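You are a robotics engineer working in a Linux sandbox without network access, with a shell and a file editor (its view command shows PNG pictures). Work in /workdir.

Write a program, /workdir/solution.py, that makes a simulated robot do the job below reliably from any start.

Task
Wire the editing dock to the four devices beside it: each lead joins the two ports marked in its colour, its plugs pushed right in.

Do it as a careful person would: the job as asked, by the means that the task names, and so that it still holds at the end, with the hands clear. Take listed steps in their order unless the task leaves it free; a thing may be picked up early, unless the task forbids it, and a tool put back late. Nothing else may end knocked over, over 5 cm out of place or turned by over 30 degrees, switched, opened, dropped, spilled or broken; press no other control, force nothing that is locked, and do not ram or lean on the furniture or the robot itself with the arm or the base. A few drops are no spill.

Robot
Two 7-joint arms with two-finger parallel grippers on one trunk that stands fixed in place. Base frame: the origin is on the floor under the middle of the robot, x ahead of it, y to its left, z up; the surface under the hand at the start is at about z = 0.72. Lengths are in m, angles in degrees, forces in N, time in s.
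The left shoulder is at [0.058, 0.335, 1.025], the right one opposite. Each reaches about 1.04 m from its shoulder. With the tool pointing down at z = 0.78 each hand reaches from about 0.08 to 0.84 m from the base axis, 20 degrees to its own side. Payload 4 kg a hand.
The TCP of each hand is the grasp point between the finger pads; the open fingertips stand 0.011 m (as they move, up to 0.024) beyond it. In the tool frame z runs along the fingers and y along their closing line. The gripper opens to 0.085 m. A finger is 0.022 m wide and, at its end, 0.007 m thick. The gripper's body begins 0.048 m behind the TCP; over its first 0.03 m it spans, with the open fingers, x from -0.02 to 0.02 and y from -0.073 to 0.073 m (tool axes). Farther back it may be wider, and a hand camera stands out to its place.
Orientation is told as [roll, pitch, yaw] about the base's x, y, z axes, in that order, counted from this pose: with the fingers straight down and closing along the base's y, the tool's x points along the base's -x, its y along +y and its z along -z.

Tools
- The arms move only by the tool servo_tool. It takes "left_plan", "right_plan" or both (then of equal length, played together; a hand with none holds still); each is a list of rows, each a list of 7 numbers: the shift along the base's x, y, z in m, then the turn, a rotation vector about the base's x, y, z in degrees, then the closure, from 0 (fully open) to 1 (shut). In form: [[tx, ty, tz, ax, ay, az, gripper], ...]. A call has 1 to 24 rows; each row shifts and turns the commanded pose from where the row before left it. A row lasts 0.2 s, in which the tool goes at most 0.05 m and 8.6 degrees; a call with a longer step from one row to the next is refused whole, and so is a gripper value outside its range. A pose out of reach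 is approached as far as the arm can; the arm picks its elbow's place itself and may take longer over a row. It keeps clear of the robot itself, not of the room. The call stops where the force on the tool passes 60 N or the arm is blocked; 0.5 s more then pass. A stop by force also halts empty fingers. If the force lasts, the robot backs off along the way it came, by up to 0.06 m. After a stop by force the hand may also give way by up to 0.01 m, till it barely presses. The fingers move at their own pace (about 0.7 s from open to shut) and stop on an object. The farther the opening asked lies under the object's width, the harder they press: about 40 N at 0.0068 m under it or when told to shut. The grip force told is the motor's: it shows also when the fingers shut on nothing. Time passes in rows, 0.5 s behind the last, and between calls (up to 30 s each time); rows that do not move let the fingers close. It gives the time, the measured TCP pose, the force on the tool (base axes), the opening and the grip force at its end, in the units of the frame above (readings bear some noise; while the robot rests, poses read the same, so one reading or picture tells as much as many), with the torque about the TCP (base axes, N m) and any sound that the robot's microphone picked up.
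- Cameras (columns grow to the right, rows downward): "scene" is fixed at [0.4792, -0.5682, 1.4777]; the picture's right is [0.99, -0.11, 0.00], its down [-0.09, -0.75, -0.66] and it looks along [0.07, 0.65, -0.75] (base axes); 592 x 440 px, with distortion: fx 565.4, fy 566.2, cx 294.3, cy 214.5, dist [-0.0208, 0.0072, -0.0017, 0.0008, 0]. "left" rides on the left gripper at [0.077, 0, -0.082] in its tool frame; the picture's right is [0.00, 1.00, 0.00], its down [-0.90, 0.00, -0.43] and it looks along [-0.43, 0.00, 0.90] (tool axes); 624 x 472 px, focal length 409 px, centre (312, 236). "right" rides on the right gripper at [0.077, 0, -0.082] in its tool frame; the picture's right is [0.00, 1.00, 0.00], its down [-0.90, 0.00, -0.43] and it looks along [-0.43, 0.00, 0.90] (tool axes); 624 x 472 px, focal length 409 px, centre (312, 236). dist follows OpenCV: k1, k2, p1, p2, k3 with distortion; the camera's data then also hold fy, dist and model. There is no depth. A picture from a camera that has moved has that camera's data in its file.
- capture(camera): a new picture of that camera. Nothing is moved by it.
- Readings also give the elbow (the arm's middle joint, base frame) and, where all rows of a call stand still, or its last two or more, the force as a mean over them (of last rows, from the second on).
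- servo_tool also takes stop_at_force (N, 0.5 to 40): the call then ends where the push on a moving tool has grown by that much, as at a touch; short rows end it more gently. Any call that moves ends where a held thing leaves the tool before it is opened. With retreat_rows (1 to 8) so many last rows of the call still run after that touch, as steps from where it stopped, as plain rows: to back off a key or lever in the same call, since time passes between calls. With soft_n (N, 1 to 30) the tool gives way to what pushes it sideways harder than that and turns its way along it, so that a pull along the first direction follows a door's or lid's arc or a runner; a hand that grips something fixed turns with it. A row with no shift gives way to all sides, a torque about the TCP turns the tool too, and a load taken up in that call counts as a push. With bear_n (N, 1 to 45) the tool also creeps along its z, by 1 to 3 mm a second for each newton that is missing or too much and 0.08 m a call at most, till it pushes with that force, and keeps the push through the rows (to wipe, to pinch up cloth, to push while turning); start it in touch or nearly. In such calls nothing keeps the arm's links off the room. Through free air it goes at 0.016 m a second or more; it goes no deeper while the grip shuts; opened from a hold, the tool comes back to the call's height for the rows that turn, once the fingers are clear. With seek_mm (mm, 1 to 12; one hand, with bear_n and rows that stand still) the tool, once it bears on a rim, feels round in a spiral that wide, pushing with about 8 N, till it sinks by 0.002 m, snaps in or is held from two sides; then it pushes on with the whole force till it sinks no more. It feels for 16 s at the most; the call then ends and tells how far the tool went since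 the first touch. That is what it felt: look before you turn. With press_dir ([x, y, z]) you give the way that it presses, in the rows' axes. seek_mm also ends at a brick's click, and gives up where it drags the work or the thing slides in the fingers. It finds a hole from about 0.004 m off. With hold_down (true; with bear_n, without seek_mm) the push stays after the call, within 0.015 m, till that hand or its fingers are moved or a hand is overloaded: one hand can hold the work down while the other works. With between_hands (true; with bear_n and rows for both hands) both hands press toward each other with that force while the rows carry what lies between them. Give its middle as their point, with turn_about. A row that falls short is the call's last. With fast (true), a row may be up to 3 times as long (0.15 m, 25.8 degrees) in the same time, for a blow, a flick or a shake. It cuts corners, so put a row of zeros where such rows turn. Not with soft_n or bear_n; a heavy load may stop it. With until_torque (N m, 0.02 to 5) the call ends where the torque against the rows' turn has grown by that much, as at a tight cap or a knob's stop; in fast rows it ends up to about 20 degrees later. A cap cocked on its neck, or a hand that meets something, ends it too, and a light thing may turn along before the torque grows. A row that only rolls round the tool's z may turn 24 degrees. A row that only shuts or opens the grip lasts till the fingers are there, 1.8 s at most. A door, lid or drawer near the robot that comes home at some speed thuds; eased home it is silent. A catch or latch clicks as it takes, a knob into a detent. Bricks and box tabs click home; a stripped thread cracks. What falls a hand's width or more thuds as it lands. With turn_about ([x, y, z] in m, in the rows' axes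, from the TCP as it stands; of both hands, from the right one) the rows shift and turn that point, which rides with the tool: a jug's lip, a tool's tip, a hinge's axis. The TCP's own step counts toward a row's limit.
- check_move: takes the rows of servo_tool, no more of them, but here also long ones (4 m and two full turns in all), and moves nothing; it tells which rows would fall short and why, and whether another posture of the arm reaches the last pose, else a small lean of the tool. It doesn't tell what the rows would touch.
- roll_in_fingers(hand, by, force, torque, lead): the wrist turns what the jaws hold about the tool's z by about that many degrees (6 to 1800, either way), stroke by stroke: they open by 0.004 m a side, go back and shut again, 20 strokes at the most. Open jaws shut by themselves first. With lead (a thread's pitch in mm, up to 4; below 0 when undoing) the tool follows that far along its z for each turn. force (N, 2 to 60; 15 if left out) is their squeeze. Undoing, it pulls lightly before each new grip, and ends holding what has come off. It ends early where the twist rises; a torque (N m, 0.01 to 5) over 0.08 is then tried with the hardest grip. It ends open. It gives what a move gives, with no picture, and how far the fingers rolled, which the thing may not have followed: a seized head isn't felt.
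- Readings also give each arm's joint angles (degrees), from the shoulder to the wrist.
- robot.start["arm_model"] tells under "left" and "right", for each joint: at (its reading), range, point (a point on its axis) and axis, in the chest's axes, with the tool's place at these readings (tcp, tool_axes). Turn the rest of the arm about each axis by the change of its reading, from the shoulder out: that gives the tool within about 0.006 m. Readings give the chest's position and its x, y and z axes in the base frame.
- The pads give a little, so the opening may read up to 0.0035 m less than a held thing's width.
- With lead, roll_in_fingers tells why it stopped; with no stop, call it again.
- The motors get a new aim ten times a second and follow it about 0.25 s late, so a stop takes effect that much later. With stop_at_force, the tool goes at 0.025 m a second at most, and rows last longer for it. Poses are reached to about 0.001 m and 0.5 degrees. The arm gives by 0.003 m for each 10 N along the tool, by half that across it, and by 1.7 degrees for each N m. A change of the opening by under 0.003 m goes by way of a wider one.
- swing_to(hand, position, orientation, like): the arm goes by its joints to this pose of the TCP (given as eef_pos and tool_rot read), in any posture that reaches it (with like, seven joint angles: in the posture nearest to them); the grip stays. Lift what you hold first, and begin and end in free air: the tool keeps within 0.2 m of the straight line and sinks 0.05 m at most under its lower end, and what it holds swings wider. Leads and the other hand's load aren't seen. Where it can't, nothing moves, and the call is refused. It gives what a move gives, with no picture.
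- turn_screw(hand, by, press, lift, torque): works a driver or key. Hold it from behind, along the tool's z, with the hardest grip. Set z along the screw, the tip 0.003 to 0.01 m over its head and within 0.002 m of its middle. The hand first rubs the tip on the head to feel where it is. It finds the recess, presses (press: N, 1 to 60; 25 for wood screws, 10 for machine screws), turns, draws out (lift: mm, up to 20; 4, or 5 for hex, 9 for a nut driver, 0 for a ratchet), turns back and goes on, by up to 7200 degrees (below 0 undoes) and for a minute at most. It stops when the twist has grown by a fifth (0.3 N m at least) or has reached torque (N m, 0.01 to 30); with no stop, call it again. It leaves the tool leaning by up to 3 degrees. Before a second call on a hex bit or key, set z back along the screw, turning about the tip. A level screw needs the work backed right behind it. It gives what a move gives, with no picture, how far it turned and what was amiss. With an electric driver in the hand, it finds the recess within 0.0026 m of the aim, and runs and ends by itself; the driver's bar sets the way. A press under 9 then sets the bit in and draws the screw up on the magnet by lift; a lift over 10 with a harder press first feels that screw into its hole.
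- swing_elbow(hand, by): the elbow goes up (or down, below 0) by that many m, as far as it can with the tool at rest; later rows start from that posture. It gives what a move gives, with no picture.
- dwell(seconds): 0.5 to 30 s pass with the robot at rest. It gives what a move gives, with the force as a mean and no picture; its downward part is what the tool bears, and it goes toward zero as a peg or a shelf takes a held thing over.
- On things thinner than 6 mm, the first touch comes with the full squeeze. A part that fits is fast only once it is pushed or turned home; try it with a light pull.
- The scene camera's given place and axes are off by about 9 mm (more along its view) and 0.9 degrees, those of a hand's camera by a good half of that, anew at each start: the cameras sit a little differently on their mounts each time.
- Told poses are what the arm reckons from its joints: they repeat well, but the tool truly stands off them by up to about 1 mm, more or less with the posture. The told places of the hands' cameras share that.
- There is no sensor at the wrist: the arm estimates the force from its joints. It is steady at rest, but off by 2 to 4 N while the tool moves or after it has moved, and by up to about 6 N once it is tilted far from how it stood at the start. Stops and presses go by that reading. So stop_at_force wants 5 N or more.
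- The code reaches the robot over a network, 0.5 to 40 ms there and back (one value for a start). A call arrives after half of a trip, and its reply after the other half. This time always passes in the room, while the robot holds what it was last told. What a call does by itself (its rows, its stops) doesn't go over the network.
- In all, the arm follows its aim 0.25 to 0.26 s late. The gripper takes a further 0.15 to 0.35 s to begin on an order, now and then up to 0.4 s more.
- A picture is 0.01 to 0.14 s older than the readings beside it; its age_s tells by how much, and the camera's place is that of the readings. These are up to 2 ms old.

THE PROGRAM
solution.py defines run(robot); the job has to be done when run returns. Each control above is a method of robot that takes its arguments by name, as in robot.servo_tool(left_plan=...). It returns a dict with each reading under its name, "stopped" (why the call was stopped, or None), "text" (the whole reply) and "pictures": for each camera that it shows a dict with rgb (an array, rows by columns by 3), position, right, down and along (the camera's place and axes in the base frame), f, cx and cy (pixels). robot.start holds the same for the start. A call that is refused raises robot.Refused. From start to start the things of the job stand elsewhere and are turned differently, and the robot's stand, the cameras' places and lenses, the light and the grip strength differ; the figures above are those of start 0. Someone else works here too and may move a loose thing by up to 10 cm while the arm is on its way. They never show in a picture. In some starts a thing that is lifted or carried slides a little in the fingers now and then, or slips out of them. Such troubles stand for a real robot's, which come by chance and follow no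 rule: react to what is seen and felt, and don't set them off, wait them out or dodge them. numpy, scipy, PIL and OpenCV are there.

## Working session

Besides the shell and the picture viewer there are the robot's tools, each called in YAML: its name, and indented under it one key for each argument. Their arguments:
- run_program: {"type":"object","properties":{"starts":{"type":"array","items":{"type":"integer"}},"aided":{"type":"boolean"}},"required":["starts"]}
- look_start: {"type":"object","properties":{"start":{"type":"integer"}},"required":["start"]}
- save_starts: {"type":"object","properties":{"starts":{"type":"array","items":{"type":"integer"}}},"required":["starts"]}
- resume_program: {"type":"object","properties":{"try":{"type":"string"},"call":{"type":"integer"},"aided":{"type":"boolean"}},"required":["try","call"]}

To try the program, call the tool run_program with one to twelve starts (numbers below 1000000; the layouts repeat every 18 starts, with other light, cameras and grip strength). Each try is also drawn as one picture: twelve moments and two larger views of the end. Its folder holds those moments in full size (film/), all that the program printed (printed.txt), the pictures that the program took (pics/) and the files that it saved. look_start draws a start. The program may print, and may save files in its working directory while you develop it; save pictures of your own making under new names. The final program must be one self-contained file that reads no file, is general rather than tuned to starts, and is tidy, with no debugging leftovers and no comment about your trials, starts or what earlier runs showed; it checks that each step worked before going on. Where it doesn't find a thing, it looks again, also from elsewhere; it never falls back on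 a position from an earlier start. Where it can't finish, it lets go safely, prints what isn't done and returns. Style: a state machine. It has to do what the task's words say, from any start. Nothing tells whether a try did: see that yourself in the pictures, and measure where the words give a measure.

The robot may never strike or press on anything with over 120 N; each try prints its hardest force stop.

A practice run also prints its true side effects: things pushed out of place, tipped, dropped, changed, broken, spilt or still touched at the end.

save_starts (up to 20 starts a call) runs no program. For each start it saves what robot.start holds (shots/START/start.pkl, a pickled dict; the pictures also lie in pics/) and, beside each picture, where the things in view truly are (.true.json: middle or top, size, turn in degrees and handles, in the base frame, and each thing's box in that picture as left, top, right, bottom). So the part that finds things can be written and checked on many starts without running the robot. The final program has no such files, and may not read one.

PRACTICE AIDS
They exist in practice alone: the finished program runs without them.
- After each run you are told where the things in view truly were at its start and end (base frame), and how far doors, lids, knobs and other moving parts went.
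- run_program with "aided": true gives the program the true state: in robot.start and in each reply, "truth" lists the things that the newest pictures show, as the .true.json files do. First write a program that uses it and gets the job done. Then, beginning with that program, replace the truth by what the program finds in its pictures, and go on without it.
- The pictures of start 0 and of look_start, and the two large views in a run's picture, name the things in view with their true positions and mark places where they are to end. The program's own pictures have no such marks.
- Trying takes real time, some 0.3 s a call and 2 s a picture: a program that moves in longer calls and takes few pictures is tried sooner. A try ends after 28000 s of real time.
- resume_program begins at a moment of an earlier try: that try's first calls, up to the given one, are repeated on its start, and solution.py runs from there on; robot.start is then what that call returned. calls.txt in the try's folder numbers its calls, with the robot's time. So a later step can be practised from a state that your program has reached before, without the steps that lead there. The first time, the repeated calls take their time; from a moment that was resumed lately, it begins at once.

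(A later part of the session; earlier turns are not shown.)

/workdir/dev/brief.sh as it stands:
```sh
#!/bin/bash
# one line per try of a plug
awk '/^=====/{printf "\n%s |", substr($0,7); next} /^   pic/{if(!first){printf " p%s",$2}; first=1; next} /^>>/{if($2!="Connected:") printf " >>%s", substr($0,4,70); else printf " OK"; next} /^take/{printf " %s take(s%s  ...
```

run_program:
  starts: [3000,3001,3002,3003,3004,3005,3006,3007,3008,3009,3010,3011]

```text
start 3000: the program ran to its end; ended at 472 s after 340 calls; force stops 0; side effects: none; picture: runs/020_start3000/film.png
truly, at the start (base frame, m): red lead middle [0.656, -0.077, 0.733]; red plug middle [0.663, -0.297, 0.736], turned -178.0 degrees; red plug middle [0.649, 0.141, 0.735], turned 2.0 degrees; blue lead middle [0.584, -0.079, 0.733]; blue plug middle [0.591, -0.299, 0.736], turned -178.0 degrees; blue plug middle [0.577, 0.139, 0.735], turned 2.0 degrees; white lead middle [0.694, -0.137, 0.734]; white plug middle [0.687, 0.082, 0.736], turned 2.0 degrees; white plug middle [0.701, -0.355, 0.736], turned -178.0 degrees; yellow lead middle [0.622, -0.139, 0.734]; yellow plug middle [0.615, 0.084, 0.737], turned 2.0 degrees; yellow plug middle [0.629, -0.361, 0.737], turned -178.0 degrees; dock board middle [0.699, -0.106, 0.788], turned -88.0 degrees
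truly, at the end (base frame, m): red lead middle [0.612, 0.072, 0.746]; red plug middle [0.721, -0.035, 0.762], turned -89.0 degrees; red plug middle [0.715, 0.169, 0.763], turned -88.0 degrees; blue lead middle [0.611, -0.006, 0.746]; blue plug middle [0.723, -0.082, 0.763], turned -88.0 degrees; blue plug middle [0.718, 0.062, 0.763], turned -88.0 degrees; white lead middle [0.614, -0.197, 0.746]; white plug middle [0.723, -0.129, 0.763], turned -88.0 degrees; white plug middle [0.728, -0.278, 0.763], turned -88.0 degrees; yellow lead middle [0.624, -0.283, 0.746]; yellow plug middle [0.729, -0.176, 0.763], turned -88.0 degrees; yellow plug middle [0.735, -0.389, 0.763], turned -88.0 degrees
Connected: dock (white).
Connected: preview screen.
Connected: picture server.
Connected: dock (yellow).
Connected: backup unit.
Connected: dock (red).
Connected: dock (blue).
Connected: card reader.
All four leads are connected.

start 3001: the program ran to its end; ended at 482 s after 341 calls; force stops 0; side effects: none; picture: runs/020_start3001/film.png
truly, at the start (base frame, m): red lead middle [0.639, 0.089, 0.733]; red plug middle [0.627, -0.131, 0.736], turned 177.0 degrees; red plug middle [0.652, 0.307, 0.735], turned -3.0 degrees; blue lead middle [0.568, 0.093, 0.733]; blue plug middle [0.555, -0.127, 0.736], turned 177.0 degrees; blue plug middle [0.58, 0.311, 0.735], turned -3.0 degrees; white lead middle [0.672, 0.026, 0.734]; white plug middle [0.684, 0.244, 0.736], turned -3.0 degrees; white plug middle [0.66, -0.192, 0.736], turned 177.0 degrees; yellow lead middle [0.6, 0.03, 0.734]; yellow plug middle [0.612, 0.252, 0.737], turned -3.0 degrees; yellow plug middle [0.588, -0.192, 0.737], turned 177.0 degrees; dock board middle [0.68, 0.056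, 0.788], turned -93.0 degrees
truly, at the end (base frame, m): red lead middle [0.607, 0.238, 0.746]; red plug middle [0.708, 0.125, 0.763], turned -93.0 degrees; red plug middle [0.718, 0.328, 0.762], turned -90.0 degrees; blue lead middle [0.6, 0.164, 0.746]; blue plug middle [0.705, 0.078, 0.763], turned -93.0 degrees; blue plug middle [0.713, 0.222, 0.763], turned -94.0 degrees; white lead middle [0.587, -0.027, 0.746]; white plug middle [0.702, 0.031, 0.763], turned -93.0 degrees; white plug middle [0.694, -0.117, 0.762], turned -93.0 degrees; yellow lead middle [0.589, -0.114, 0.747]; yellow plug middle [0.703, -0.016, 0.763], turned -93.0 degrees; yellow plug middle [0.691, -0.228, 0.763], turned -93.0 degrees
Connected: dock (white).
Connected: preview screen.
Connected: picture server.
Connected: dock (yellow).
Connected: backup unit.
Connected: dock (red).
Connected: dock (blue).
Connected: card reader.
All four leads are connected.

start 3002: the program ran to its end; ended at 459 s after 329 calls; force stops 0; side effects: none; picture: runs/020_start3002/film.png
truly, at the start (base frame, m): red lead middle [0.636, -0.036, 0.733]; red plug middle [0.63, -0.257, 0.736], turned 178.0 degrees; red plug middle [0.643, 0.182, 0.735], turned -2.0 degrees; blue lead middle [0.564, -0.034, 0.733]; blue plug middle [0.558, -0.255, 0.736], turned 178.0 degrees; blue plug middle [0.571, 0.184, 0.735], turned -2.0 degrees; white lead middle [0.671, -0.098, 0.734]; white plug middle [0.677, 0.12, 0.736], turned -2.0 degrees; white plug middle [0.664, -0.317, 0.736], turned 178.0 degrees; yellow lead middle [0.599, -0.096, 0.734]; yellow plug middle [0.605, 0.126, 0.737], turned -2.0 degrees; yellow plug middle [0.592, -0.319, 0.737], turned 178.0 degrees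; dock board middle [0.677, -0.068, 0.788], turned -92.0 degrees
truly, at the end (base frame, m): red lead middle [0.6, 0.115, 0.747]; red plug middle [0.703, 0.001, 0.762], turned -92.0 degrees; red plug middle [0.71, 0.206, 0.763], turned -92.0 degrees; blue lead middle [0.592, 0.031, 0.745]; blue plug middle [0.703, -0.045, 0.763], turned -92.0 degrees; blue plug middle [0.707, 0.099, 0.762], turned -92.0 degrees; white lead middle [0.587, -0.154, 0.745]; white plug middle [0.7, -0.092, 0.762], turned -92.0 degrees; white plug middle [0.696, -0.241, 0.763], turned -91.0 degrees; yellow lead middle [0.591, -0.241, 0.746]; yellow plug middle [0.703, -0.14, 0.763], turned -92.0 degrees; yellow plug middle [0.697, -0.352, 0.763], turned -92.0 degrees
Connected: dock (white).
Connected: preview screen.
Connected: picture server.
Connected: dock (yellow).
Connected: backup unit.
Connected: dock (red).
Connected: dock (blue).
Connected: card reader.
All four leads are connected.

start 3003: the program ran to its end; ended at 610 s after 429 calls; force stops 0; side effects: none; picture: runs/020_start3003/film.png
truly, at the start (base frame, m): red lead middle [0.648, 0.086, 0.733]; red plug middle [0.629, -0.134, 0.736], turned 175.0 degrees; red plug middle [0.668, 0.303, 0.735], turned -5.0 degrees; blue lead middle [0.577, 0.092, 0.733]; blue plug middle [0.557, -0.127, 0.736], turned 175.0 degrees; blue plug middle [0.596, 0.31, 0.735], turned -5.0 degrees; white lead middle [0.679, 0.022, 0.734]; white plug middle [0.698, 0.239, 0.736], turned -5.0 degrees; white plug middle [0.659, -0.196, 0.736], turned 175.0 degrees; yellow lead middle [0.607, 0.028, 0.734]; yellow plug middle [0.627, 0.25, 0.737], turned -5.0 degrees; yellow plug middle [0.587, -0.193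, 0.737], turned 175.0 degrees
truly, at the end (base frame, m): red lead middle [0.627, 0.242, 0.745]; red plug middle [0.718, 0.119, 0.763], turned -95.0 degrees; red plug middle [0.736, 0.323, 0.762], turned -95.0 degrees; blue lead middle [0.609, 0.157, 0.746]; blue plug middle [0.714, 0.072, 0.763], turned -95.0 degrees; blue plug middle [0.726, 0.217, 0.763], turned -96.0 degrees; white lead middle [0.592, -0.028, 0.746]; white plug middle [0.709, 0.025, 0.763], turned -95.0 degrees; white plug middle [0.695, -0.122, 0.763], turned -95.0 degrees; yellow lead middle [0.591, -0.116, 0.746]; yellow plug middle [0.708, -0.022, 0.763], turned -95.0 degrees; yellow plug middle [0.689, -0.233, 0.763], turned -95.0 degrees
Connected: dock (white).
Connected: preview screen.
Connected: picture server.
Connected: dock (yellow).
Connected: backup unit.
Connected: dock (red).
Connected: dock (blue).
The fingers missed the plug for the card reader.
The fingers missed the plug for the card reader.
Connected: card reader.
The plug has come loose from the backup unit.
Connected: backup unit.
All four leads are connected.

start 3004: the program ran to its end; ended at 488 s after 341 calls; force stops 0; side effects: none; picture: runs/020_start3004/film.png
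truly, at the start (base frame, m): red lead middle [0.628, -0.063, 0.733]; red plug middle [0.625, -0.284, 0.736], turned 179.0 degrees; red plug middle [0.631, 0.155, 0.735], turned -1.0 degrees; blue lead middle [0.556, -0.062, 0.733]; blue plug middle [0.553, -0.283, 0.736], turned 179.0 degrees; blue plug middle [0.559, 0.156, 0.735], turned -1.0 degrees; white lead middle [0.663, -0.125, 0.734]; white plug middle [0.666, 0.094, 0.736], turned -1.0 degrees; white plug middle [0.66, -0.343, 0.736], turned 179.0 degrees; yellow lead middle [0.591, -0.124, 0.734]; yellow plug middle [0.594, 0.099, 0.737], turned -1.0 degrees; yellow plug middle [0.588, -0.346, 0.737], turned 179.0 degrees; dock board middle [0.669, -0.095, 0.788], turned -91.0 degrees
truly, at the end (base frame, m): red lead middle [0.59, 0.087, 0.747]; red plug middle [0.695, -0.025, 0.763], turned -91.0 degrees; red plug middle [0.697, 0.18, 0.763], turned -91.0 degrees; blue lead middle [0.583, 0.003, 0.745]; blue plug middle [0.694, -0.071, 0.763], turned -91.0 degrees; blue plug middle [0.696, 0.073, 0.762], turned -91.0 degrees; white lead middle [0.58, -0.181, 0.745]; white plug middle [0.692, -0.118, 0.763], turned -91.0 degrees; white plug middle [0.69, -0.267, 0.762], turned -91.0 degrees; yellow lead middle [0.586, -0.268, 0.746]; yellow plug middle [0.696, -0.165, 0.763], turned -91.0 degrees; yellow plug middle [0.693, -0.378, 0.763], turned -91.0 degrees
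Connected: dock (white).
Connected: preview screen.
Connected: picture server.
Connected: dock (yellow).
Connected: backup unit.
Connected: dock (red).
Connected: dock (blue).
Connected: card reader.
All four leads are connected.

start 3005: the program ran to its end; ended at 484 s after 343 calls; force stops 0; side effects: none; picture: runs/020_start3005/film.png
truly, at the start (base frame, m): red lead middle [0.636, -0.044, 0.733]; red plug middle [0.625, -0.264, 0.736], turned 177.0 degrees; red plug middle [0.647, 0.174, 0.735], turned -3.0 degrees; blue lead middle [0.564, -0.04, 0.733]; blue plug middle [0.553, -0.261, 0.736], turned 177.0 degrees; blue plug middle [0.575, 0.178, 0.735], turned -3.0 degrees; white lead middle [0.669, -0.107, 0.734]; white plug middle [0.68, 0.112, 0.736], turned -3.0 degrees; white plug middle [0.658, -0.325, 0.736], turned 177.0 degrees; yellow lead middle [0.597, -0.103, 0.734]; yellow plug middle [0.608, 0.119, 0.737], turned -3.0 degrees; yellow plug middle [0.586, -0.325, 0.737], turned 177.0 degrees; dock board middle [0.677, -0.077, 0.788], turned -93.0 degrees
truly, at the end (base frame, m): red lead middle [0.603, 0.105, 0.746]; red plug middle [0.705, -0.008, 0.763], turned -93.0 degrees; red plug middle [0.714, 0.196, 0.762], turned -91.0 degrees; blue lead middle [0.597, 0.03, 0.746]; blue plug middle [0.702, -0.055, 0.763], turned -93.0 degrees; blue plug middle [0.709, 0.089, 0.762], turned -92.0 degrees; white lead middle [0.584, -0.16, 0.746]; white plug middle [0.699, -0.102, 0.763], turned -93.0 degrees; white plug middle [0.691, -0.25, 0.762], turned -93.0 degrees; yellow lead middle [0.587, -0.248, 0.746]; yellow plug middle [0.701, -0.149, 0.763], turned -93.0 degrees; yellow plug middle [0.69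, -0.361, 0.763], turned -93.0 degrees
Connected: dock (white).
Connected: preview screen.
Connected: picture server.
Connected: dock (yellow).
Connected: backup unit.
Connected: dock (red).
Connected: dock (blue).
Connected: card reader.
All four leads are connected.

start 3006: the program ran to its end; ended at 481 s after 353 calls; force stops 0; side effects: none; picture: runs/020_start3006/film.png
truly, at the start (base frame, m): red lead middle [0.64, 0.059, 0.733]; red plug middle [0.652, -0.161, 0.736], turned -177.0 degrees; red plug middle [0.628, 0.277, 0.735], turned 3.0 degrees; blue lead middle [0.568, 0.055, 0.733]; blue plug middle [0.58, -0.165, 0.736], turned -177.0 degrees; blue plug middle [0.556, 0.273, 0.735], turned 3.0 degrees; white lead middle [0.679, 0.0, 0.734]; white plug middle [0.667, 0.218, 0.736], turned 3.0 degrees; white plug middle [0.691, -0.218, 0.736], turned -177.0 degrees; yellow lead middle [0.607, -0.004, 0.734]; yellow plug middle [0.595, 0.218, 0.737], turned 3.0 degrees; yellow plug middle [0.62, -0.226, 0.737], turned -177.0 degrees; dock board middle [0.684, 0.03, 0.788], turned -87.0 degrees
truly, at the end (base frame, m): red lead middle [0.592, 0.206, 0.747]; red plug middle [0.704, 0.102, 0.763], turned -87.0 degrees; red plug middle [0.693, 0.306, 0.763], turned -87.0 degrees; blue lead middle [0.59, 0.123, 0.745]; blue plug middle [0.707, 0.055, 0.763], turned -87.0 degrees; blue plug middle [0.699, 0.199, 0.762], turned -87.0 degrees; white lead middle [0.6, -0.064, 0.746]; white plug middle [0.708, 0.008, 0.763], turned -87.0 degrees; white plug middle [0.716, -0.14, 0.763], turned -86.0 degrees; yellow lead middle [0.612, -0.148, 0.746]; yellow plug middle [0.715, -0.039, 0.763], turned -87.0 degrees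; yellow plug middle [0.727, -0.251, 0.763], turned -87.0 degrees
Connected: dock (white).
Connected: preview screen.
Connected: picture server.
Connected: dock (yellow).
Connected: backup unit.
Connected: dock (red).
Connected: dock (blue).
Connected: card reader.
All four leads are connected.

start 3007: the program ran to its end; ended at 425 s after 324 calls; force stops 0; side effects: none; picture: runs/020_start3007/film.png
truly, at the start (base frame, m): red lead middle [0.409, 0.47, 0.733]; red plug middle [0.567, 0.316, 0.736], turned -134.0 degrees; red plug middle [0.253, 0.622, 0.735], turned 46.0 degrees; blue lead middle [0.359, 0.418, 0.733]; blue plug middle [0.517, 0.265, 0.736], turned -134.0 degrees; white lead middle [0.478, 0.453, 0.734]; white plug middle [0.321, 0.605, 0.736], turned 46.0 degrees; white plug middle [0.635, 0.301, 0.736], turned -134.0 degrees; yellow lead middle [0.428, 0.402, 0.734]; yellow plug middle [0.268, 0.557, 0.737], turned 46.0 degrees; yellow plug middle [0.588, 0.247, 0.737], turned -134.0 degrees; dock board middle [0.461, 0.478, 0.788], turned -44.0 degrees
truly, at the end (base frame, m): red lead middle [0.275, 0.545, 0.747]; red plug middle [0.427, 0.545, 0.762], turned -44.0 degrees; red plug middle [0.28, 0.687, 0.763], turned -44.0 degrees; blue lead middle [0.325, 0.492, 0.745]; blue plug middle [0.461, 0.512, 0.763], turned -44.0 degrees; blue plug middle [0.357, 0.613, 0.763], turned -44.0 degrees; white lead middle [0.463, 0.353, 0.745]; white plug middle [0.494, 0.479, 0.762], turned -44.0 degrees; white plug middle [0.601, 0.375, 0.763], turned -44.0 degrees; yellow lead middle [0.528, 0.299, 0.746]; yellow plug middle [0.531, 0.449, 0.763], turned -44.0 degrees; yellow plug middle [0.682, 0.3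, 0.763], turned -45.0 degrees; dock board middle [0.461, 0.479, 0.788], turned -44.0 degrees
Connected: dock (white).
Connected: preview screen.
Connected: picture server.
Connected: dock (yellow).
Connected: backup unit.
Connected: dock (red).
Connected: dock (blue).
Connected: card reader.
All four leads are connected.

start 3008: the program ran to its end; ended at 475 s after 337 calls; force stops 0; side effects: none; picture: runs/020_start3008/film.png
truly, at the start (base frame, m): red lead middle [0.643, -0.02, 0.733]; red plug middle [0.643, -0.241, 0.736], turned -180.0 degrees; red plug middle [0.642, 0.198, 0.735], turned 0.0 degrees; blue lead middle [0.571, -0.02, 0.733]; blue plug middle [0.571, -0.241, 0.736], turned -180.0 degrees; blue plug middle [0.57, 0.198, 0.735], turned 0.0 degrees; white lead middle [0.679, -0.081, 0.734]; white plug middle [0.679, 0.138, 0.736], turned 0.0 degrees; white plug middle [0.679, -0.299, 0.736], turned -180.0 degrees; yellow lead middle [0.607, -0.081, 0.734]; yellow plug middle [0.607, 0.141, 0.737], turned 0.0 degrees; yellow plug middle [0.607, -0.304, 0.737], turned -180.0 degrees; dock board middle [0.685, -0.051, 0.788], turned -90.0 degrees
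truly, at the end (base frame, m): red lead middle [0.603, 0.13, 0.747]; red plug middle [0.709, 0.02, 0.763], turned -90.0 degrees; red plug middle [0.709, 0.224, 0.762], turned -90.0 degrees; blue lead middle [0.597, 0.047, 0.744]; blue plug middle [0.709, -0.027, 0.763], turned -90.0 degrees; blue plug middle [0.709, 0.117, 0.762], turned -90.0 degrees; white lead middle [0.597, -0.14, 0.746]; white plug middle [0.709, -0.074, 0.763], turned -90.0 degrees; white plug middle [0.709, -0.223, 0.763], turned -90.0 degrees; yellow lead middle [0.604, -0.225, 0.746]; yellow plug middle [0.713, -0.121, 0.763], turned -90.0 degrees; yellow plug middle [0.713, -0.334, 0.763], turned -90.0 degrees
Connected: dock (white).
Connected: preview screen.
Connected: picture server.
Connected: dock (yellow).
Connected: backup unit.
Connected: dock (red).
Connected: dock (blue).
Connected: card reader.
All four leads are connected.

start 3009: the program ran to its end; ended at 464 s after 349 calls; force stops 0; side effects: none; picture: runs/020_start3009/film.png
truly, at the start (base frame, m): red lead middle [0.634, 0.065, 0.733]; red plug middle [0.644, -0.155, 0.736], turned -177.0 degrees; red plug middle [0.624, 0.283, 0.735], turned 3.0 degrees; blue lead middle [0.562, 0.062, 0.733]; blue plug middle [0.572, -0.158, 0.736], turned -177.0 degrees; blue plug middle [0.552, 0.28, 0.735], turned 3.0 degrees; white lead middle [0.672, 0.006, 0.734]; white plug middle [0.663, 0.224, 0.736], turned 3.0 degrees; white plug middle [0.682, -0.212, 0.736], turned -177.0 degrees; yellow lead middle [0.601, 0.003, 0.734]; yellow plug middle [0.59, 0.225, 0.737], turned 3.0 degrees; yellow plug middle [0.611, -0.219, 0.737], turned -177.0 degrees
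truly, at the end (base frame, m): red lead middle [0.587, 0.213, 0.747]; red plug middle [0.698, 0.108, 0.763], turned -87.0 degrees; red plug middle [0.689, 0.312, 0.763], turned -87.0 degrees; blue lead middle [0.588, 0.14, 0.745]; blue plug middle [0.701, 0.061, 0.763], turned -87.0 degrees; blue plug middle [0.694, 0.205, 0.762], turned -87.0 degrees; white lead middle [0.593, -0.056, 0.746]; white plug middle [0.702, 0.014, 0.763], turned -87.0 degrees; white plug middle [0.708, -0.134, 0.763], turned -87.0 degrees; yellow lead middle [0.604, -0.141, 0.747]; yellow plug middle [0.708, -0.033, 0.763], turned -87.0 degrees; yellow plug middle [0.717, -0.245, 0.763], turned -87.0 degrees
Connected: dock (white).
Connected: preview screen.
Connected: picture server.
Connected: dock (yellow).
Connected: backup unit.
Connected: dock (red).
Connected: dock (blue).
Connected: card reader.
All four leads are connected.

start 3010: the program ran to its end; ended at 1051 s after 809 calls; force stops 0; side effects: none; picture: runs/020_start3010/film.png
truly, at the start (base frame, m): red lead middle [0.646, 0.086, 0.733]; red plug middle [0.636, -0.134, 0.736], turned 177.0 degrees; red plug middle [0.656, 0.304, 0.735], turned -3.0 degrees; blue lead middle [0.574, 0.09, 0.733]; blue plug middle [0.564, -0.131, 0.736], turned 177.0 degrees; blue plug middle [0.584, 0.308, 0.735], turned -3.0 degrees; white lead middle [0.679, 0.024, 0.734]; white plug middle [0.689, 0.242, 0.736], turned -3.0 degrees; white plug middle [0.669, -0.195, 0.736], turned 177.0 degrees; yellow lead middle [0.607, 0.027, 0.734]; yellow plug middle [0.617, 0.249, 0.737], turned -3.0 degrees; yellow plug middle [0.597, -0.195, 0.737], turned 177.0 degrees; dock board middle [0.686, 0.053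, 0.788], turned -93.0 degrees
truly, at the end (base frame, m): red lead middle [0.54, 0.227, 0.73]; red plug middle [0.654, 0.113, 0.737], turned 62.0 degrees; red plug middle [0.639, 0.328, 0.735], turned 92.0 degrees; blue lead middle [0.612, 0.124, 0.746]; blue plug middle [0.712, 0.076, 0.763], turned -92.0 degrees; blue plug middle [0.718, 0.219, 0.763], turned -91.0 degrees; white lead middle [0.593, -0.035, 0.745]; white plug middle [0.709, 0.029, 0.762], turned -93.0 degrees; white plug middle [0.702, -0.119, 0.762], turned -93.0 degrees; yellow lead middle [0.595, -0.064, 0.747]; yellow plug middle [0.625, 0.067, 0.74], turned -145.0 degrees; yellow plug middle [0.701, -0.23, 0.763], turned -95.0 degrees
Connected: dock (white).
Connected: preview screen.
Connected: picture server.
The plug for the dock (yellow) has slid in the fingers.
The plug for the dock (yellow) has slid in the fingers.
The plug for the dock (yellow) has slid in the fingers.
The plug for the dock (yellow) has slid in the fingers.
The plug for the dock (yellow) has slid in the fingers.
The plug for the backup unit has slid in the fingers.
The plug for the backup unit has slid in the fingers.
The plug for the backup unit has slid in the fingers.
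The plug for the backup unit has slid in the fingers.
The plug for the backup unit has slid in the fingers.
take: stopped in row 8 (left hand): the force on the tool changed by as much as was asked; the commanded pose now lies on the row's line, as far along as the tool got
The plug for the dock (red) has slid in the fingers.
The plug for the dock (red) has slid in the fingers.
The plug for the dock (red) has slid in the fingers.
The plug for the dock (red) has slid in the fingers.
Connected: dock (blue).
The plug for the card reader has slid in the fingers.
The fingers missed the plug for the card reader.
The fingers missed the plug for the card reader.
The fingers missed the plug for the card reader.
The fingers missed the plug for the card reader.
carry: stopped in row 3 (left hand): the held thing left the tool; the commanded pose is now the measured one
The plug for the dock (yellow) has slid in the fingers.
The plug for the backup unit has slid in the fingers.
The plug for the backup unit has slid in the fingers.
The plug for the backup unit has slid in the fingers.
The plug for the dock (red) has slid in the fingers.
The plug for the dock (red) has slid in the fingers.
The plug for the dock (red) has slid in the fingers.
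Connected: card reader.
Not done: no plug in the backup unit, dock (red), dock (yellow).

start 3011: the program ran to its end; ended at 444 s after 333 calls; force stops 0; side effects: none; picture: runs/020_start3011/film.png
truly, at the start (base frame, m): red lead middle [0.427, 0.453, 0.733]; red plug middle [0.584, 0.298, 0.736], turned -135.0 degrees; red plug middle [0.273, 0.607, 0.735], turned 45.0 degrees; blue lead middle [0.377, 0.402, 0.733]; blue plug middle [0.533, 0.247, 0.736], turned -135.0 degrees; blue plug middle [0.222, 0.556, 0.735], turned 45.0 degrees; white lead middle [0.496, 0.436, 0.734]; white plug middle [0.341, 0.59, 0.736], turned 45.0 degrees; white plug middle [0.651, 0.282, 0.736], turned -135.0 degrees; yellow lead middle [0.445, 0.385, 0.734]; yellow plug middle [0.287, 0.542, 0.737], turned 45.0 degrees; yellow plug middle [0.603, 0.228, 0.737], turned -135.0 degrees; dock board middle [0.479, 0.461, 0.788], turned -45.0 degrees
truly, at the end (base frame, m): red lead middle [0.294, 0.53, 0.746]; red plug middle [0.446, 0.528, 0.763], turned -45.0 degrees; red plug middle [0.301, 0.672, 0.763], turned -44.0 degrees; blue lead middle [0.346, 0.474, 0.745]; blue plug middle [0.48, 0.495, 0.762], turned -45.0 degrees; blue plug middle [0.377, 0.597, 0.763], turned -45.0 degrees; white lead middle [0.479, 0.337, 0.745]; white plug middle [0.512, 0.462, 0.762], turned -46.0 degrees; white plug middle [0.618, 0.357, 0.763], turned -45.0 degrees; yellow lead middle [0.546, 0.281, 0.746]; yellow plug middle [0.548, 0.431, 0.763], turned -45.0 degrees; yellow plug middle [0.699, 0.282, 0.763], turned -45.0 degrees; dock board middle [0.479, 0.461, 0.788], turned -45.0 degrees
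Connected: dock (white).
Connected: preview screen.
Connected: picture server.
Connected: dock (yellow).
Connected: backup unit.
Connected: dock (red).
Connected: dock (blue).
aim: stopped in row 7 (left hand): the held thing left the tool; the commanded pose is now the measured one
Connected: card reader.
All four leads are connected.
```

View /workdir/runs/020_start3010/film.png

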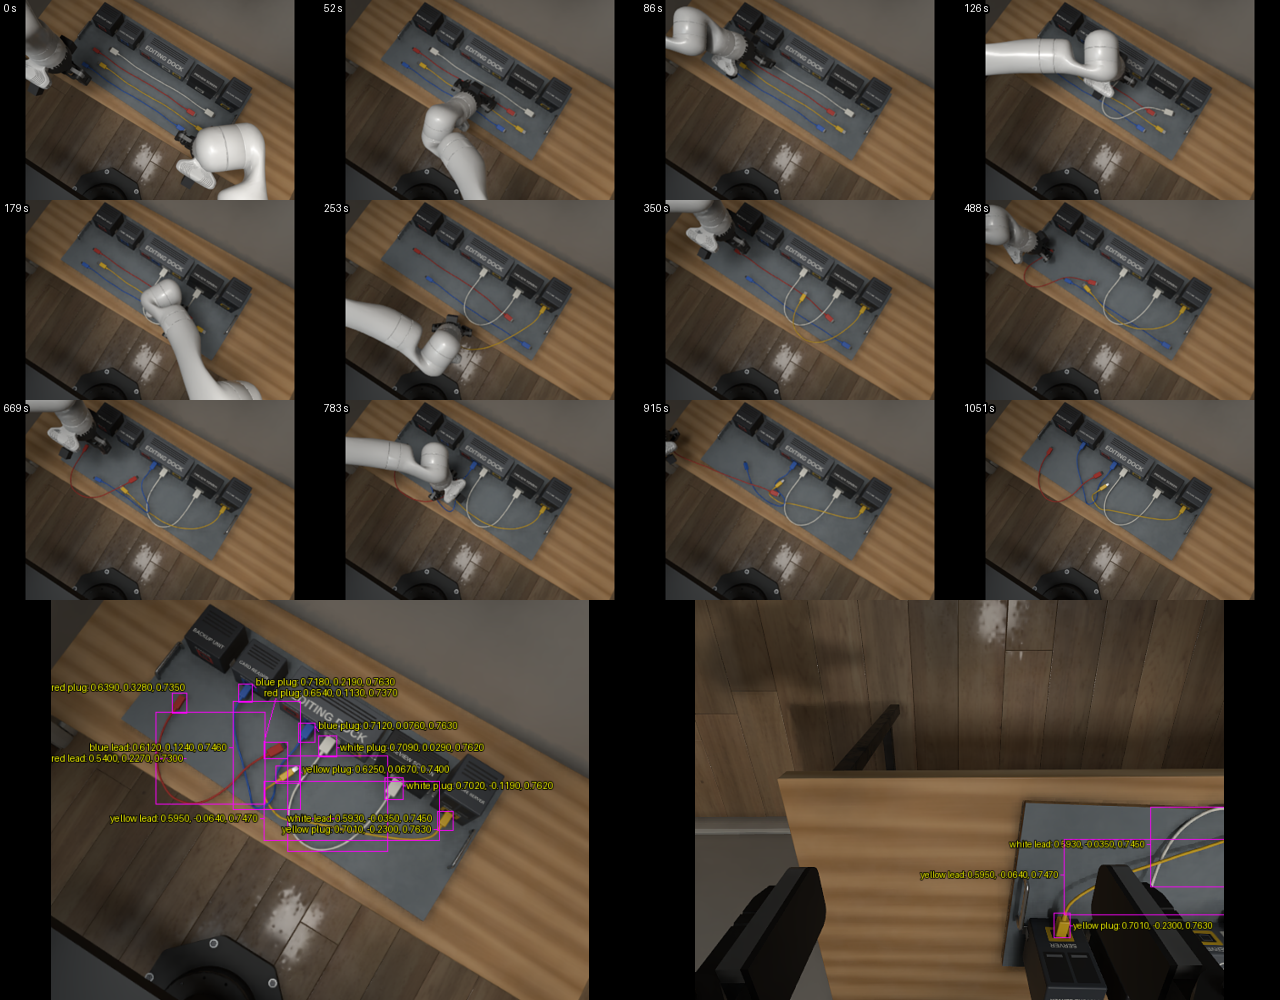

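```bash
cd /workdir && cat src/z_dev.py dev/show.py dev/odd.sh; ls runs/020_start3010 runs/020_start3010/pics | head -40; sed -n 1,60p runs/020_start3010/calls.txt | cut -c1-200
```

```text
# ======== development logging ========
import pickle, time as _time
np.set_printoptions(precision=4, suppress=True, linewidth=200)
_KINDS={17:USB_A,14:USB_C,21:HDMI,15:RJ45}
_S={'n':0,'state':'','job':None,'truth':None,'calls':0}
_log=open('log.txt','w')
def _p(*a): print(*a,file=_log,flush=True)
def _fmt(D): return '%s %s'%((D[:3,3]*1e3).round(1),angles(D).round(1))
class _Proxy:
    def __init__(s,r): s._r=r; s.start=r.start; s.Refused=r.Refused; s.last=r.start
    def __getattr__(s,name):
        f=getattr(s._r,name)
        def call(**kw):
            out=f(**kw); _S['calls']+=1
            if name=='capture':
                _S['n']+=1; job=_S['job']; _S['truth']=out.get('truth')
                arm=[a for a in job.arms if a.side==kw['camera']][0]
                pickle.dump(dict(pictures=out['pictures'],truth=out.get('truth'),read={k:v for k,v in s.last.items() if k not in('pictures','arm_model')},tag=_S['state'],
                    extra=dict(board=None if job.board is None else job.board.copy(),mount=arm.mount,hand=arm.pose,bias=arm.bias,held=job.held,plug=job.plug,port=job.port and STEPS.index(job.port),done=[STEPS.index(p) for p in job.done])),open('cap_%03d.pkl'%_S['n'],'wb'))
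                _p('   pic',_S['n'],kw['camera'])
            else:
                s.last=out
                extra=[l for l in out['text'].split('\n') if not l.startswith(('stops so','stopped','time','left_','right_','chest','left j','right j'))]
                side='left' if 'left_plan' in kw or kw.get('hand')=='left' else 'right'
                F=np.array(out[side+'_wrist_force'])
                if out['stopped'] or extra or np.linalg.norm(F)>5: _p('   call',_S['calls'],side,'F',F,'w',out[side+'_grip_width'],(out['stopped'] or '')[:150],extra)
            return out
        return call
def _near(P,colour):
    best=None
    for t in _S['truth'] or []:
        if t['name']==colour+' plug':
            k=_KINDS[round(t['size'][0]*1000)]
            T=frame(t['centre'],t['yaw']+90,t['tilt']-90)@frame((t['size'][2]/2-k.tip,0,0)); T[:3,3]+=_S['job'].arm.bias
            if best is None or np.linalg.norm(T[:3,3]-P[:3,3])<np.linalg.norm(best[:3,3]-P[:3,3]): best=T
    return '' if best is None else 'err '+_fmt(inv(best)@P)
_fit_plug=fit_plug
def fit_plug(views,plug,colour,kind,spread):
    P,seen=_fit_plug(views,plug,colour,kind,spread)
    _p('   fit',colour,kind.name,len(views),'seen %.2f'%seen,'at',_fmt(inv(_S['job'].board)@P),'moved',_fmt(inv(plug)@P),_near(P,colour)); return P,seen
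_fit_board=fit_board
def fit_board(views,board,slack,calibrate=False,**k):
    B,M,r=_fit_board(views,board,slack,calibrate,**k)
    _p('   board',len(r),'rings',_fmt(inv(board)@B),*(['abs',_fmt(B),'mount',_fmt(M)] if calibrate else [])); return B,M,r
def _wrap(name):
    f=getattr(Wiring,name)
    def g(self):
        _S['state']=name
        if name in('next_port','carry','aim'):
            pickle.dump(dict(state=name,board=self.board,arm=self.arms.index(self.arm),arms=[(a.mount,a.bias,a.board_height,a.closure) for a in self.arms],done=[STEPS.index(p) for p in self.done],entered=[STEPS.index(p) for p in self.entered],
                tries=[self.tries[p] for p in STEPS],port=self.port and STEPS.index(self.port),held=self.held,start={k:self.robot.start[k] for k in('arm_model','chest position','chest axes')},calls=_S['calls']),open('state_%03d.pkl'%_S['calls'],'wb'))
        if name=='find_plug': _p('=====',self.port.name,'try',self.tries[self.port])
        info=''
        if name=='take': info='slide %.0f aside %.0f tilt %.0f roll %.0f'%((inv(self.grasp.beside)@self.grasp.landing)[0,3]*1e3,(inv(level(self.plug))@self.grasp.final)[1,3]*1e3,angles(self.grasp.final)[1],angles(self.grasp.beside)[2])
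        if name in('carry','insert'): info='w %.4f held %s'%(self.arm.opening,_fmt(self.held))
        if name=='carry': info+=' dev '+_fmt(inv(self.board@self.grasp.final)@self.arm.pose)
        if name=='let_go': info='w %.4f at %s'%(self.arm.opening,_fmt(inv(self.board)@self.arm.pose))
        if name=='release': info='plug at '+_fmt(inv(self.board@port_frame(self.port))@self.arm.pose@self.held)+' stretch %.3f'%self.arm.stretch(self.arm.pose)
        if name=='next_port' and not self.done: info='bias %s'%[(a.bias*1e3).round(1) for a in self.arms]
        _p(name,self.arm.side if self.arm else '','t=%.0f c=%d'%(self.robot.last['time'],_S['calls']),info,*([np.round(self.robot.last[self.arm.side+'_joint angles']).astype(int)[[2,5,6]]] if name in('take','aim','insert') else []))
        return f(self)
    g.__name__=name; setattr(Wiring,name,g)
for _n in [n for n,f in vars(Wiring).items() if callable(f) and f.__code__.co_argcount==1 and not f.__code__.co_flags&4 and n not in('run','holds_plug','held_plug','withdraw','close_in')]: _wrap(_n)
_print=print
def print(*a,**k):
    if 'file' in k: return _print(*a,**k)
    _print('>>',*a,file=_log,flush=True)
    if not str(a[0]).startswith('Connected'): _print(*a)
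def run(robot):
    proxy=_Proxy(robot); st=globals().get('_RESUME')
    if st: proxy.start={**robot.start,**st['start']}
    job=_S['job']=Wiring(proxy)
    if st:
        job.board=st['board']; job.arm=job.arms[st['arm']]; job.done={STEPS[i] for i in st['done']}; job.tries=dict(zip(STEPS,st['tries'])); job.held=st['held']; job.entered={STEPS[i] for i in st.get('entered',st['done'])}; _S['calls']=st['calls']
        job.port=None if st['port'] is None else STEPS[st['port']]
        for a,x in zip(job.arms,st['arms']): a.mount,a.bias,a.board_height,a.closure=x
        job.get_ready=getattr(job,st['state'])
    if globals().get('_STOP') is not None:
        orig=job.next_port
        def next_port():
            if STEPS[_STOP] in job.done:
                for y in(-0.19,0.19):
                    pose=frame((-0.13,y,0.26),0,0); job.choose_arm(pose); job.travel(pose); job.arm.look()
                return None
            return orig()
        job.next_port=next_port
    job.run()
import sys,glob,pickle,cv2,numpy as np
d=sys.argv[1]; fs=sorted(glob.glob(d+'/cap*.pkl'))
idx=[int(a) for a in sys.argv[2:]] or range(1,len(fs)+1)
ims=[]
for i in idx:
    r=pickle.load(open(fs[i-1],'rb')); p=list(r['pictures'].values())[0]
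    im=cv2.resize(p["rgb"][:,:,::-1],(468,354),interpolation=cv2.INTER_AREA); im=np.clip((im/255.)**0.75*255,0,255).astype('uint8'); cv2.putText(im,str(i),(10,30),0,1,(0,255,255),2); ims.append(im)
while len(ims)%3: ims.append(ims[0]*0)
cv2.imwrite('view/a.png',np.vstack([np.hstack(ims[i:i+3]) for i in range(0,len(ims),3)]))
#!/bin/bash
# only the tries that were not plain
for d in "$@"; do echo "## $d"; bash dev/brief.sh $d 260 | grep -v -E "try 1 \| p[0-9]+ (left|right) take\([^)]*\)( OK)?( inspect >>All four.*)?$" | grep -v -E "^( p1)?$"; done
runs/020_start3010:
calls.txt
film
film.png
pics
printed.txt
solution.py

runs/020_start3010/pics:
000_left.json
000_left.png
000_right.json
000_right.png
000_scene.json
000_scene.png
012_left.json
012_left.png
018_right.json
018_right.png
021_right.json
021_right.png
025_right.json
025_right.png
028_right.json
028_right.png
032_right.json
032_right.png
036_right.json
036_right.png
040_right.json
040_right.png
047_left.json
047_left.png
051_left.json
051_left.png
054_left.json
054_left.png
058_left.json
058_left.png
061_left.json
1 11.2 s swing_to
2 12.5 s servo_tool
3 14.0 s swing_elbow
4 30.2 s swing_to
5 31.6 s servo_tool
6 33.1 s swing_elbow
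7 34.2 s servo_tool
8 35.2 s dwell
9 35.2 s capture
10 36.5 s servo_tool
11 39.3 s servo_tool
12 40.0 s servo_tool
13 41.0 s dwell
14 41.0 s capture
15 42.9 s servo_tool
16 44.0 s dwell
17 44.0 s capture
18 45.6 s servo_tool
19 46.7 s dwell
20 46.7 s capture
21 48.2 s servo_tool
22 49.2 s dwell
23 49.2 s capture
24 50.7 s servo_tool
25 51.7 s dwell
26 51.7 s capture
27 53.1 s swing_elbow
28 54.3 s servo_tool
29 55.3 s dwell
30 55.4 s capture
31 56.8 s servo_tool
32 57.8 s dwell
33 57.8 s capture
34 59.4 s servo_tool
35 62.3 s servo_tool
36 64.6 s servo_tool
37 65.3 s servo_tool
38 66.3 s dwell
39 66.3 s capture
40 68.4 s servo_tool
41 69.4 s dwell
42 69.4 s capture
43 70.9 s servo_tool
44 71.9 s dwell
45 71.9 s capture
46 73.6 s servo_tool
47 74.6 s dwell
48 74.6 s capture
49 76.8 s servo_tool
50 77.8 s dwell
51 77.8 s capture
52 79.9 s swing_elbow
53 81.0 s servo_tool
54 82.0 s dwell
55 82.0 s capture
56 83.5 s servo_tool
57 84.5 s dwell
58 84.5 s capture
59 85.9 s servo_tool
60 87.5 s servo_tool
```

```bash
cd /workdir && ls runs/020_start3010/pics/*left.png | xargs -n1 basename | tr '\n' ' '; cat > dev/pics.py <<'E'
import sys,cv2,numpy as np,glob
d=sys.argv[1]; ims=[]
for n in sys.argv[2:]:
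    f=glob.glob('%s/pics/%03d_*.png'%(d,int(n)))[0]
    im=cv2.resize(cv2.imread(f),(468,354),interpolation=cv2.INTER_AREA); im=np.clip((im/255.)**0.75*255,0,255).astype('uint8'); cv2.putText(im,f.split('/')[-1],(10,30),0,0.7,(0,255,255),2); ims.append(im)
while len(ims)%3: ims.append(ims[0]*0)
cv2.imwrite('view/a.png',np.vstack([np.hstack(ims[i:i+3]) for i in range(0,len(ims),3)]))
E
grep capture runs/020_start3010/calls.txt | awk '{printf "%s:%s ", $1,$2}' | cut -c1-1200
```

```text
000_left.png 012_left.png 047_left.png 051_left.png 054_left.png 058_left.png 061_left.png 066_left.png 069_left.png 074_left.png 078_left.png 081_left.png 092_left.png 096_left.png 107_left.png 199_left.png 203_left.png 206_left.png 217_left.png 223_left.png 227_left.png 230_left.png 238_left.png 245_left.png 248_left.png 251_left.png 260_left.png 266_left.png 269_left.png 272_left.png 281_left.png 287_left.png 291_left.png 294_left.png 302_left.png 309_left.png 312_left.png 315_left.png 325_left.png 331_left.png 334_left.png 337_left.png 348_left.png 355_left.png 358_left.png 361_left.png 372_left.png 378_left.png 381_left.png 384_left.png 397_left.png 403_left.png 406_left.png 409_left.png 420_left.png 426_left.png 430_left.png 433_left.png 441_left.png 444_left.png 447_left.png 456_left.png 462_left.png 465_left.png 468_left.png 477_left.png 483_left.png 486_left.png 489_left.png 497_left.png 504_left.png 507_left.png 510_left.png 518_left.png 552_left.png 557_left.png 561_left.png 564_left.png 572_left.png 578_left.png 581_left.png 584_left.png 594_left.png 597_left.png 600_left.png 609_left.png 612_left.png 615_left.png 625_left.png 628_left.png 631_left.png 640_left.png 643_left.png 646_left.png 661_left.png 664_left.png 667_left.png 676_left.png 683_left.png 686_left.png 689_left.png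 693_left.png 696_left.png 699_left.png 708_left.png 714_left.png 718_left.png 721_left.png 732_left.png 738_left.png 741_left.png 744_left.png 755_left.png 761_left.png 764_left.png 767_left.png 777_left.png 783_left.png 786_left.png 789_left.png 800_left.png 806_left.png 809_left.png 812_left.png 821_left.png 827_left.png 830_left.png 833_left.png 842_left.png 851_left.png 855_left.png 859_left.png 9:35.2 14:41.0 17:44.0 20:46.7 23:49.2 26:51.7 30:55.4 33:57.8 39:66.3 42:69.4 45:71.9 48:74.6 51:77.8 55:82.0 58:84.5 62:88.5 65:93.4 68:95.5 77:108.7 80:111.5 90:125.6 95:133.4 98:138.0 101:140.1 109:152.1 120:166.1 123:168.4 126:173.6 129:175.7 140:192.4 143:197.4 146:199.7 154:211.3 157:214.1 167:228.3 171:233.9 174:238.9 177:241.1 187:256.3 193:263.4 196:267.0 199:269.2 207:277.9 213:284.8 216:288.4 219:290.6 227:299.1 233:306.3 236:309.9 239:312.2 247:321.1 253:328.1 256:331.9 259:334.2 267:343.2 273:350.8 276:356.0 279:358.1 288:373.1 294:380.0 297:383.9 300:386.0 310:404.2 316:411.2 319:415.1 322:417.2 332:435.2 338:442.0 341:445.9 344:448.1 356:467.7 362:474.6 365:479.2 368:482.0 378:500.6 384:508.8 387:513.8 390:516.0 398:527.8 401:533.5 404:535.6 412:546.4 418:554.4 421:557.7 424:559.9 432:570.6 438:577.8 441:581.1 444:583.2 452:593.0 458:601.1 461:604.6 464:607.0 472:615.9 479:626.1 482:631.5 485:633.6 494:647.9 505:666.0 509:670.1 513:676.8 516:678.9 524:691.1 530:698.4 533:702.2 536:704.3 545:716.2 548:720.0 551:722.1 560:733.7 563:737.4 566:739.5 575:751.1 578:754.9 581:757.0 590:768.5 593:773.4 596:775.5 610:795.4 613:800.6 616:802.7 625:816.8 631:825.3 634:829.1 63
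```

```bash
cd /workdir && python dev/pics.py runs/020_start3010 92 206 217 230 238 260 325 348 456
```

```text
(no output)
```

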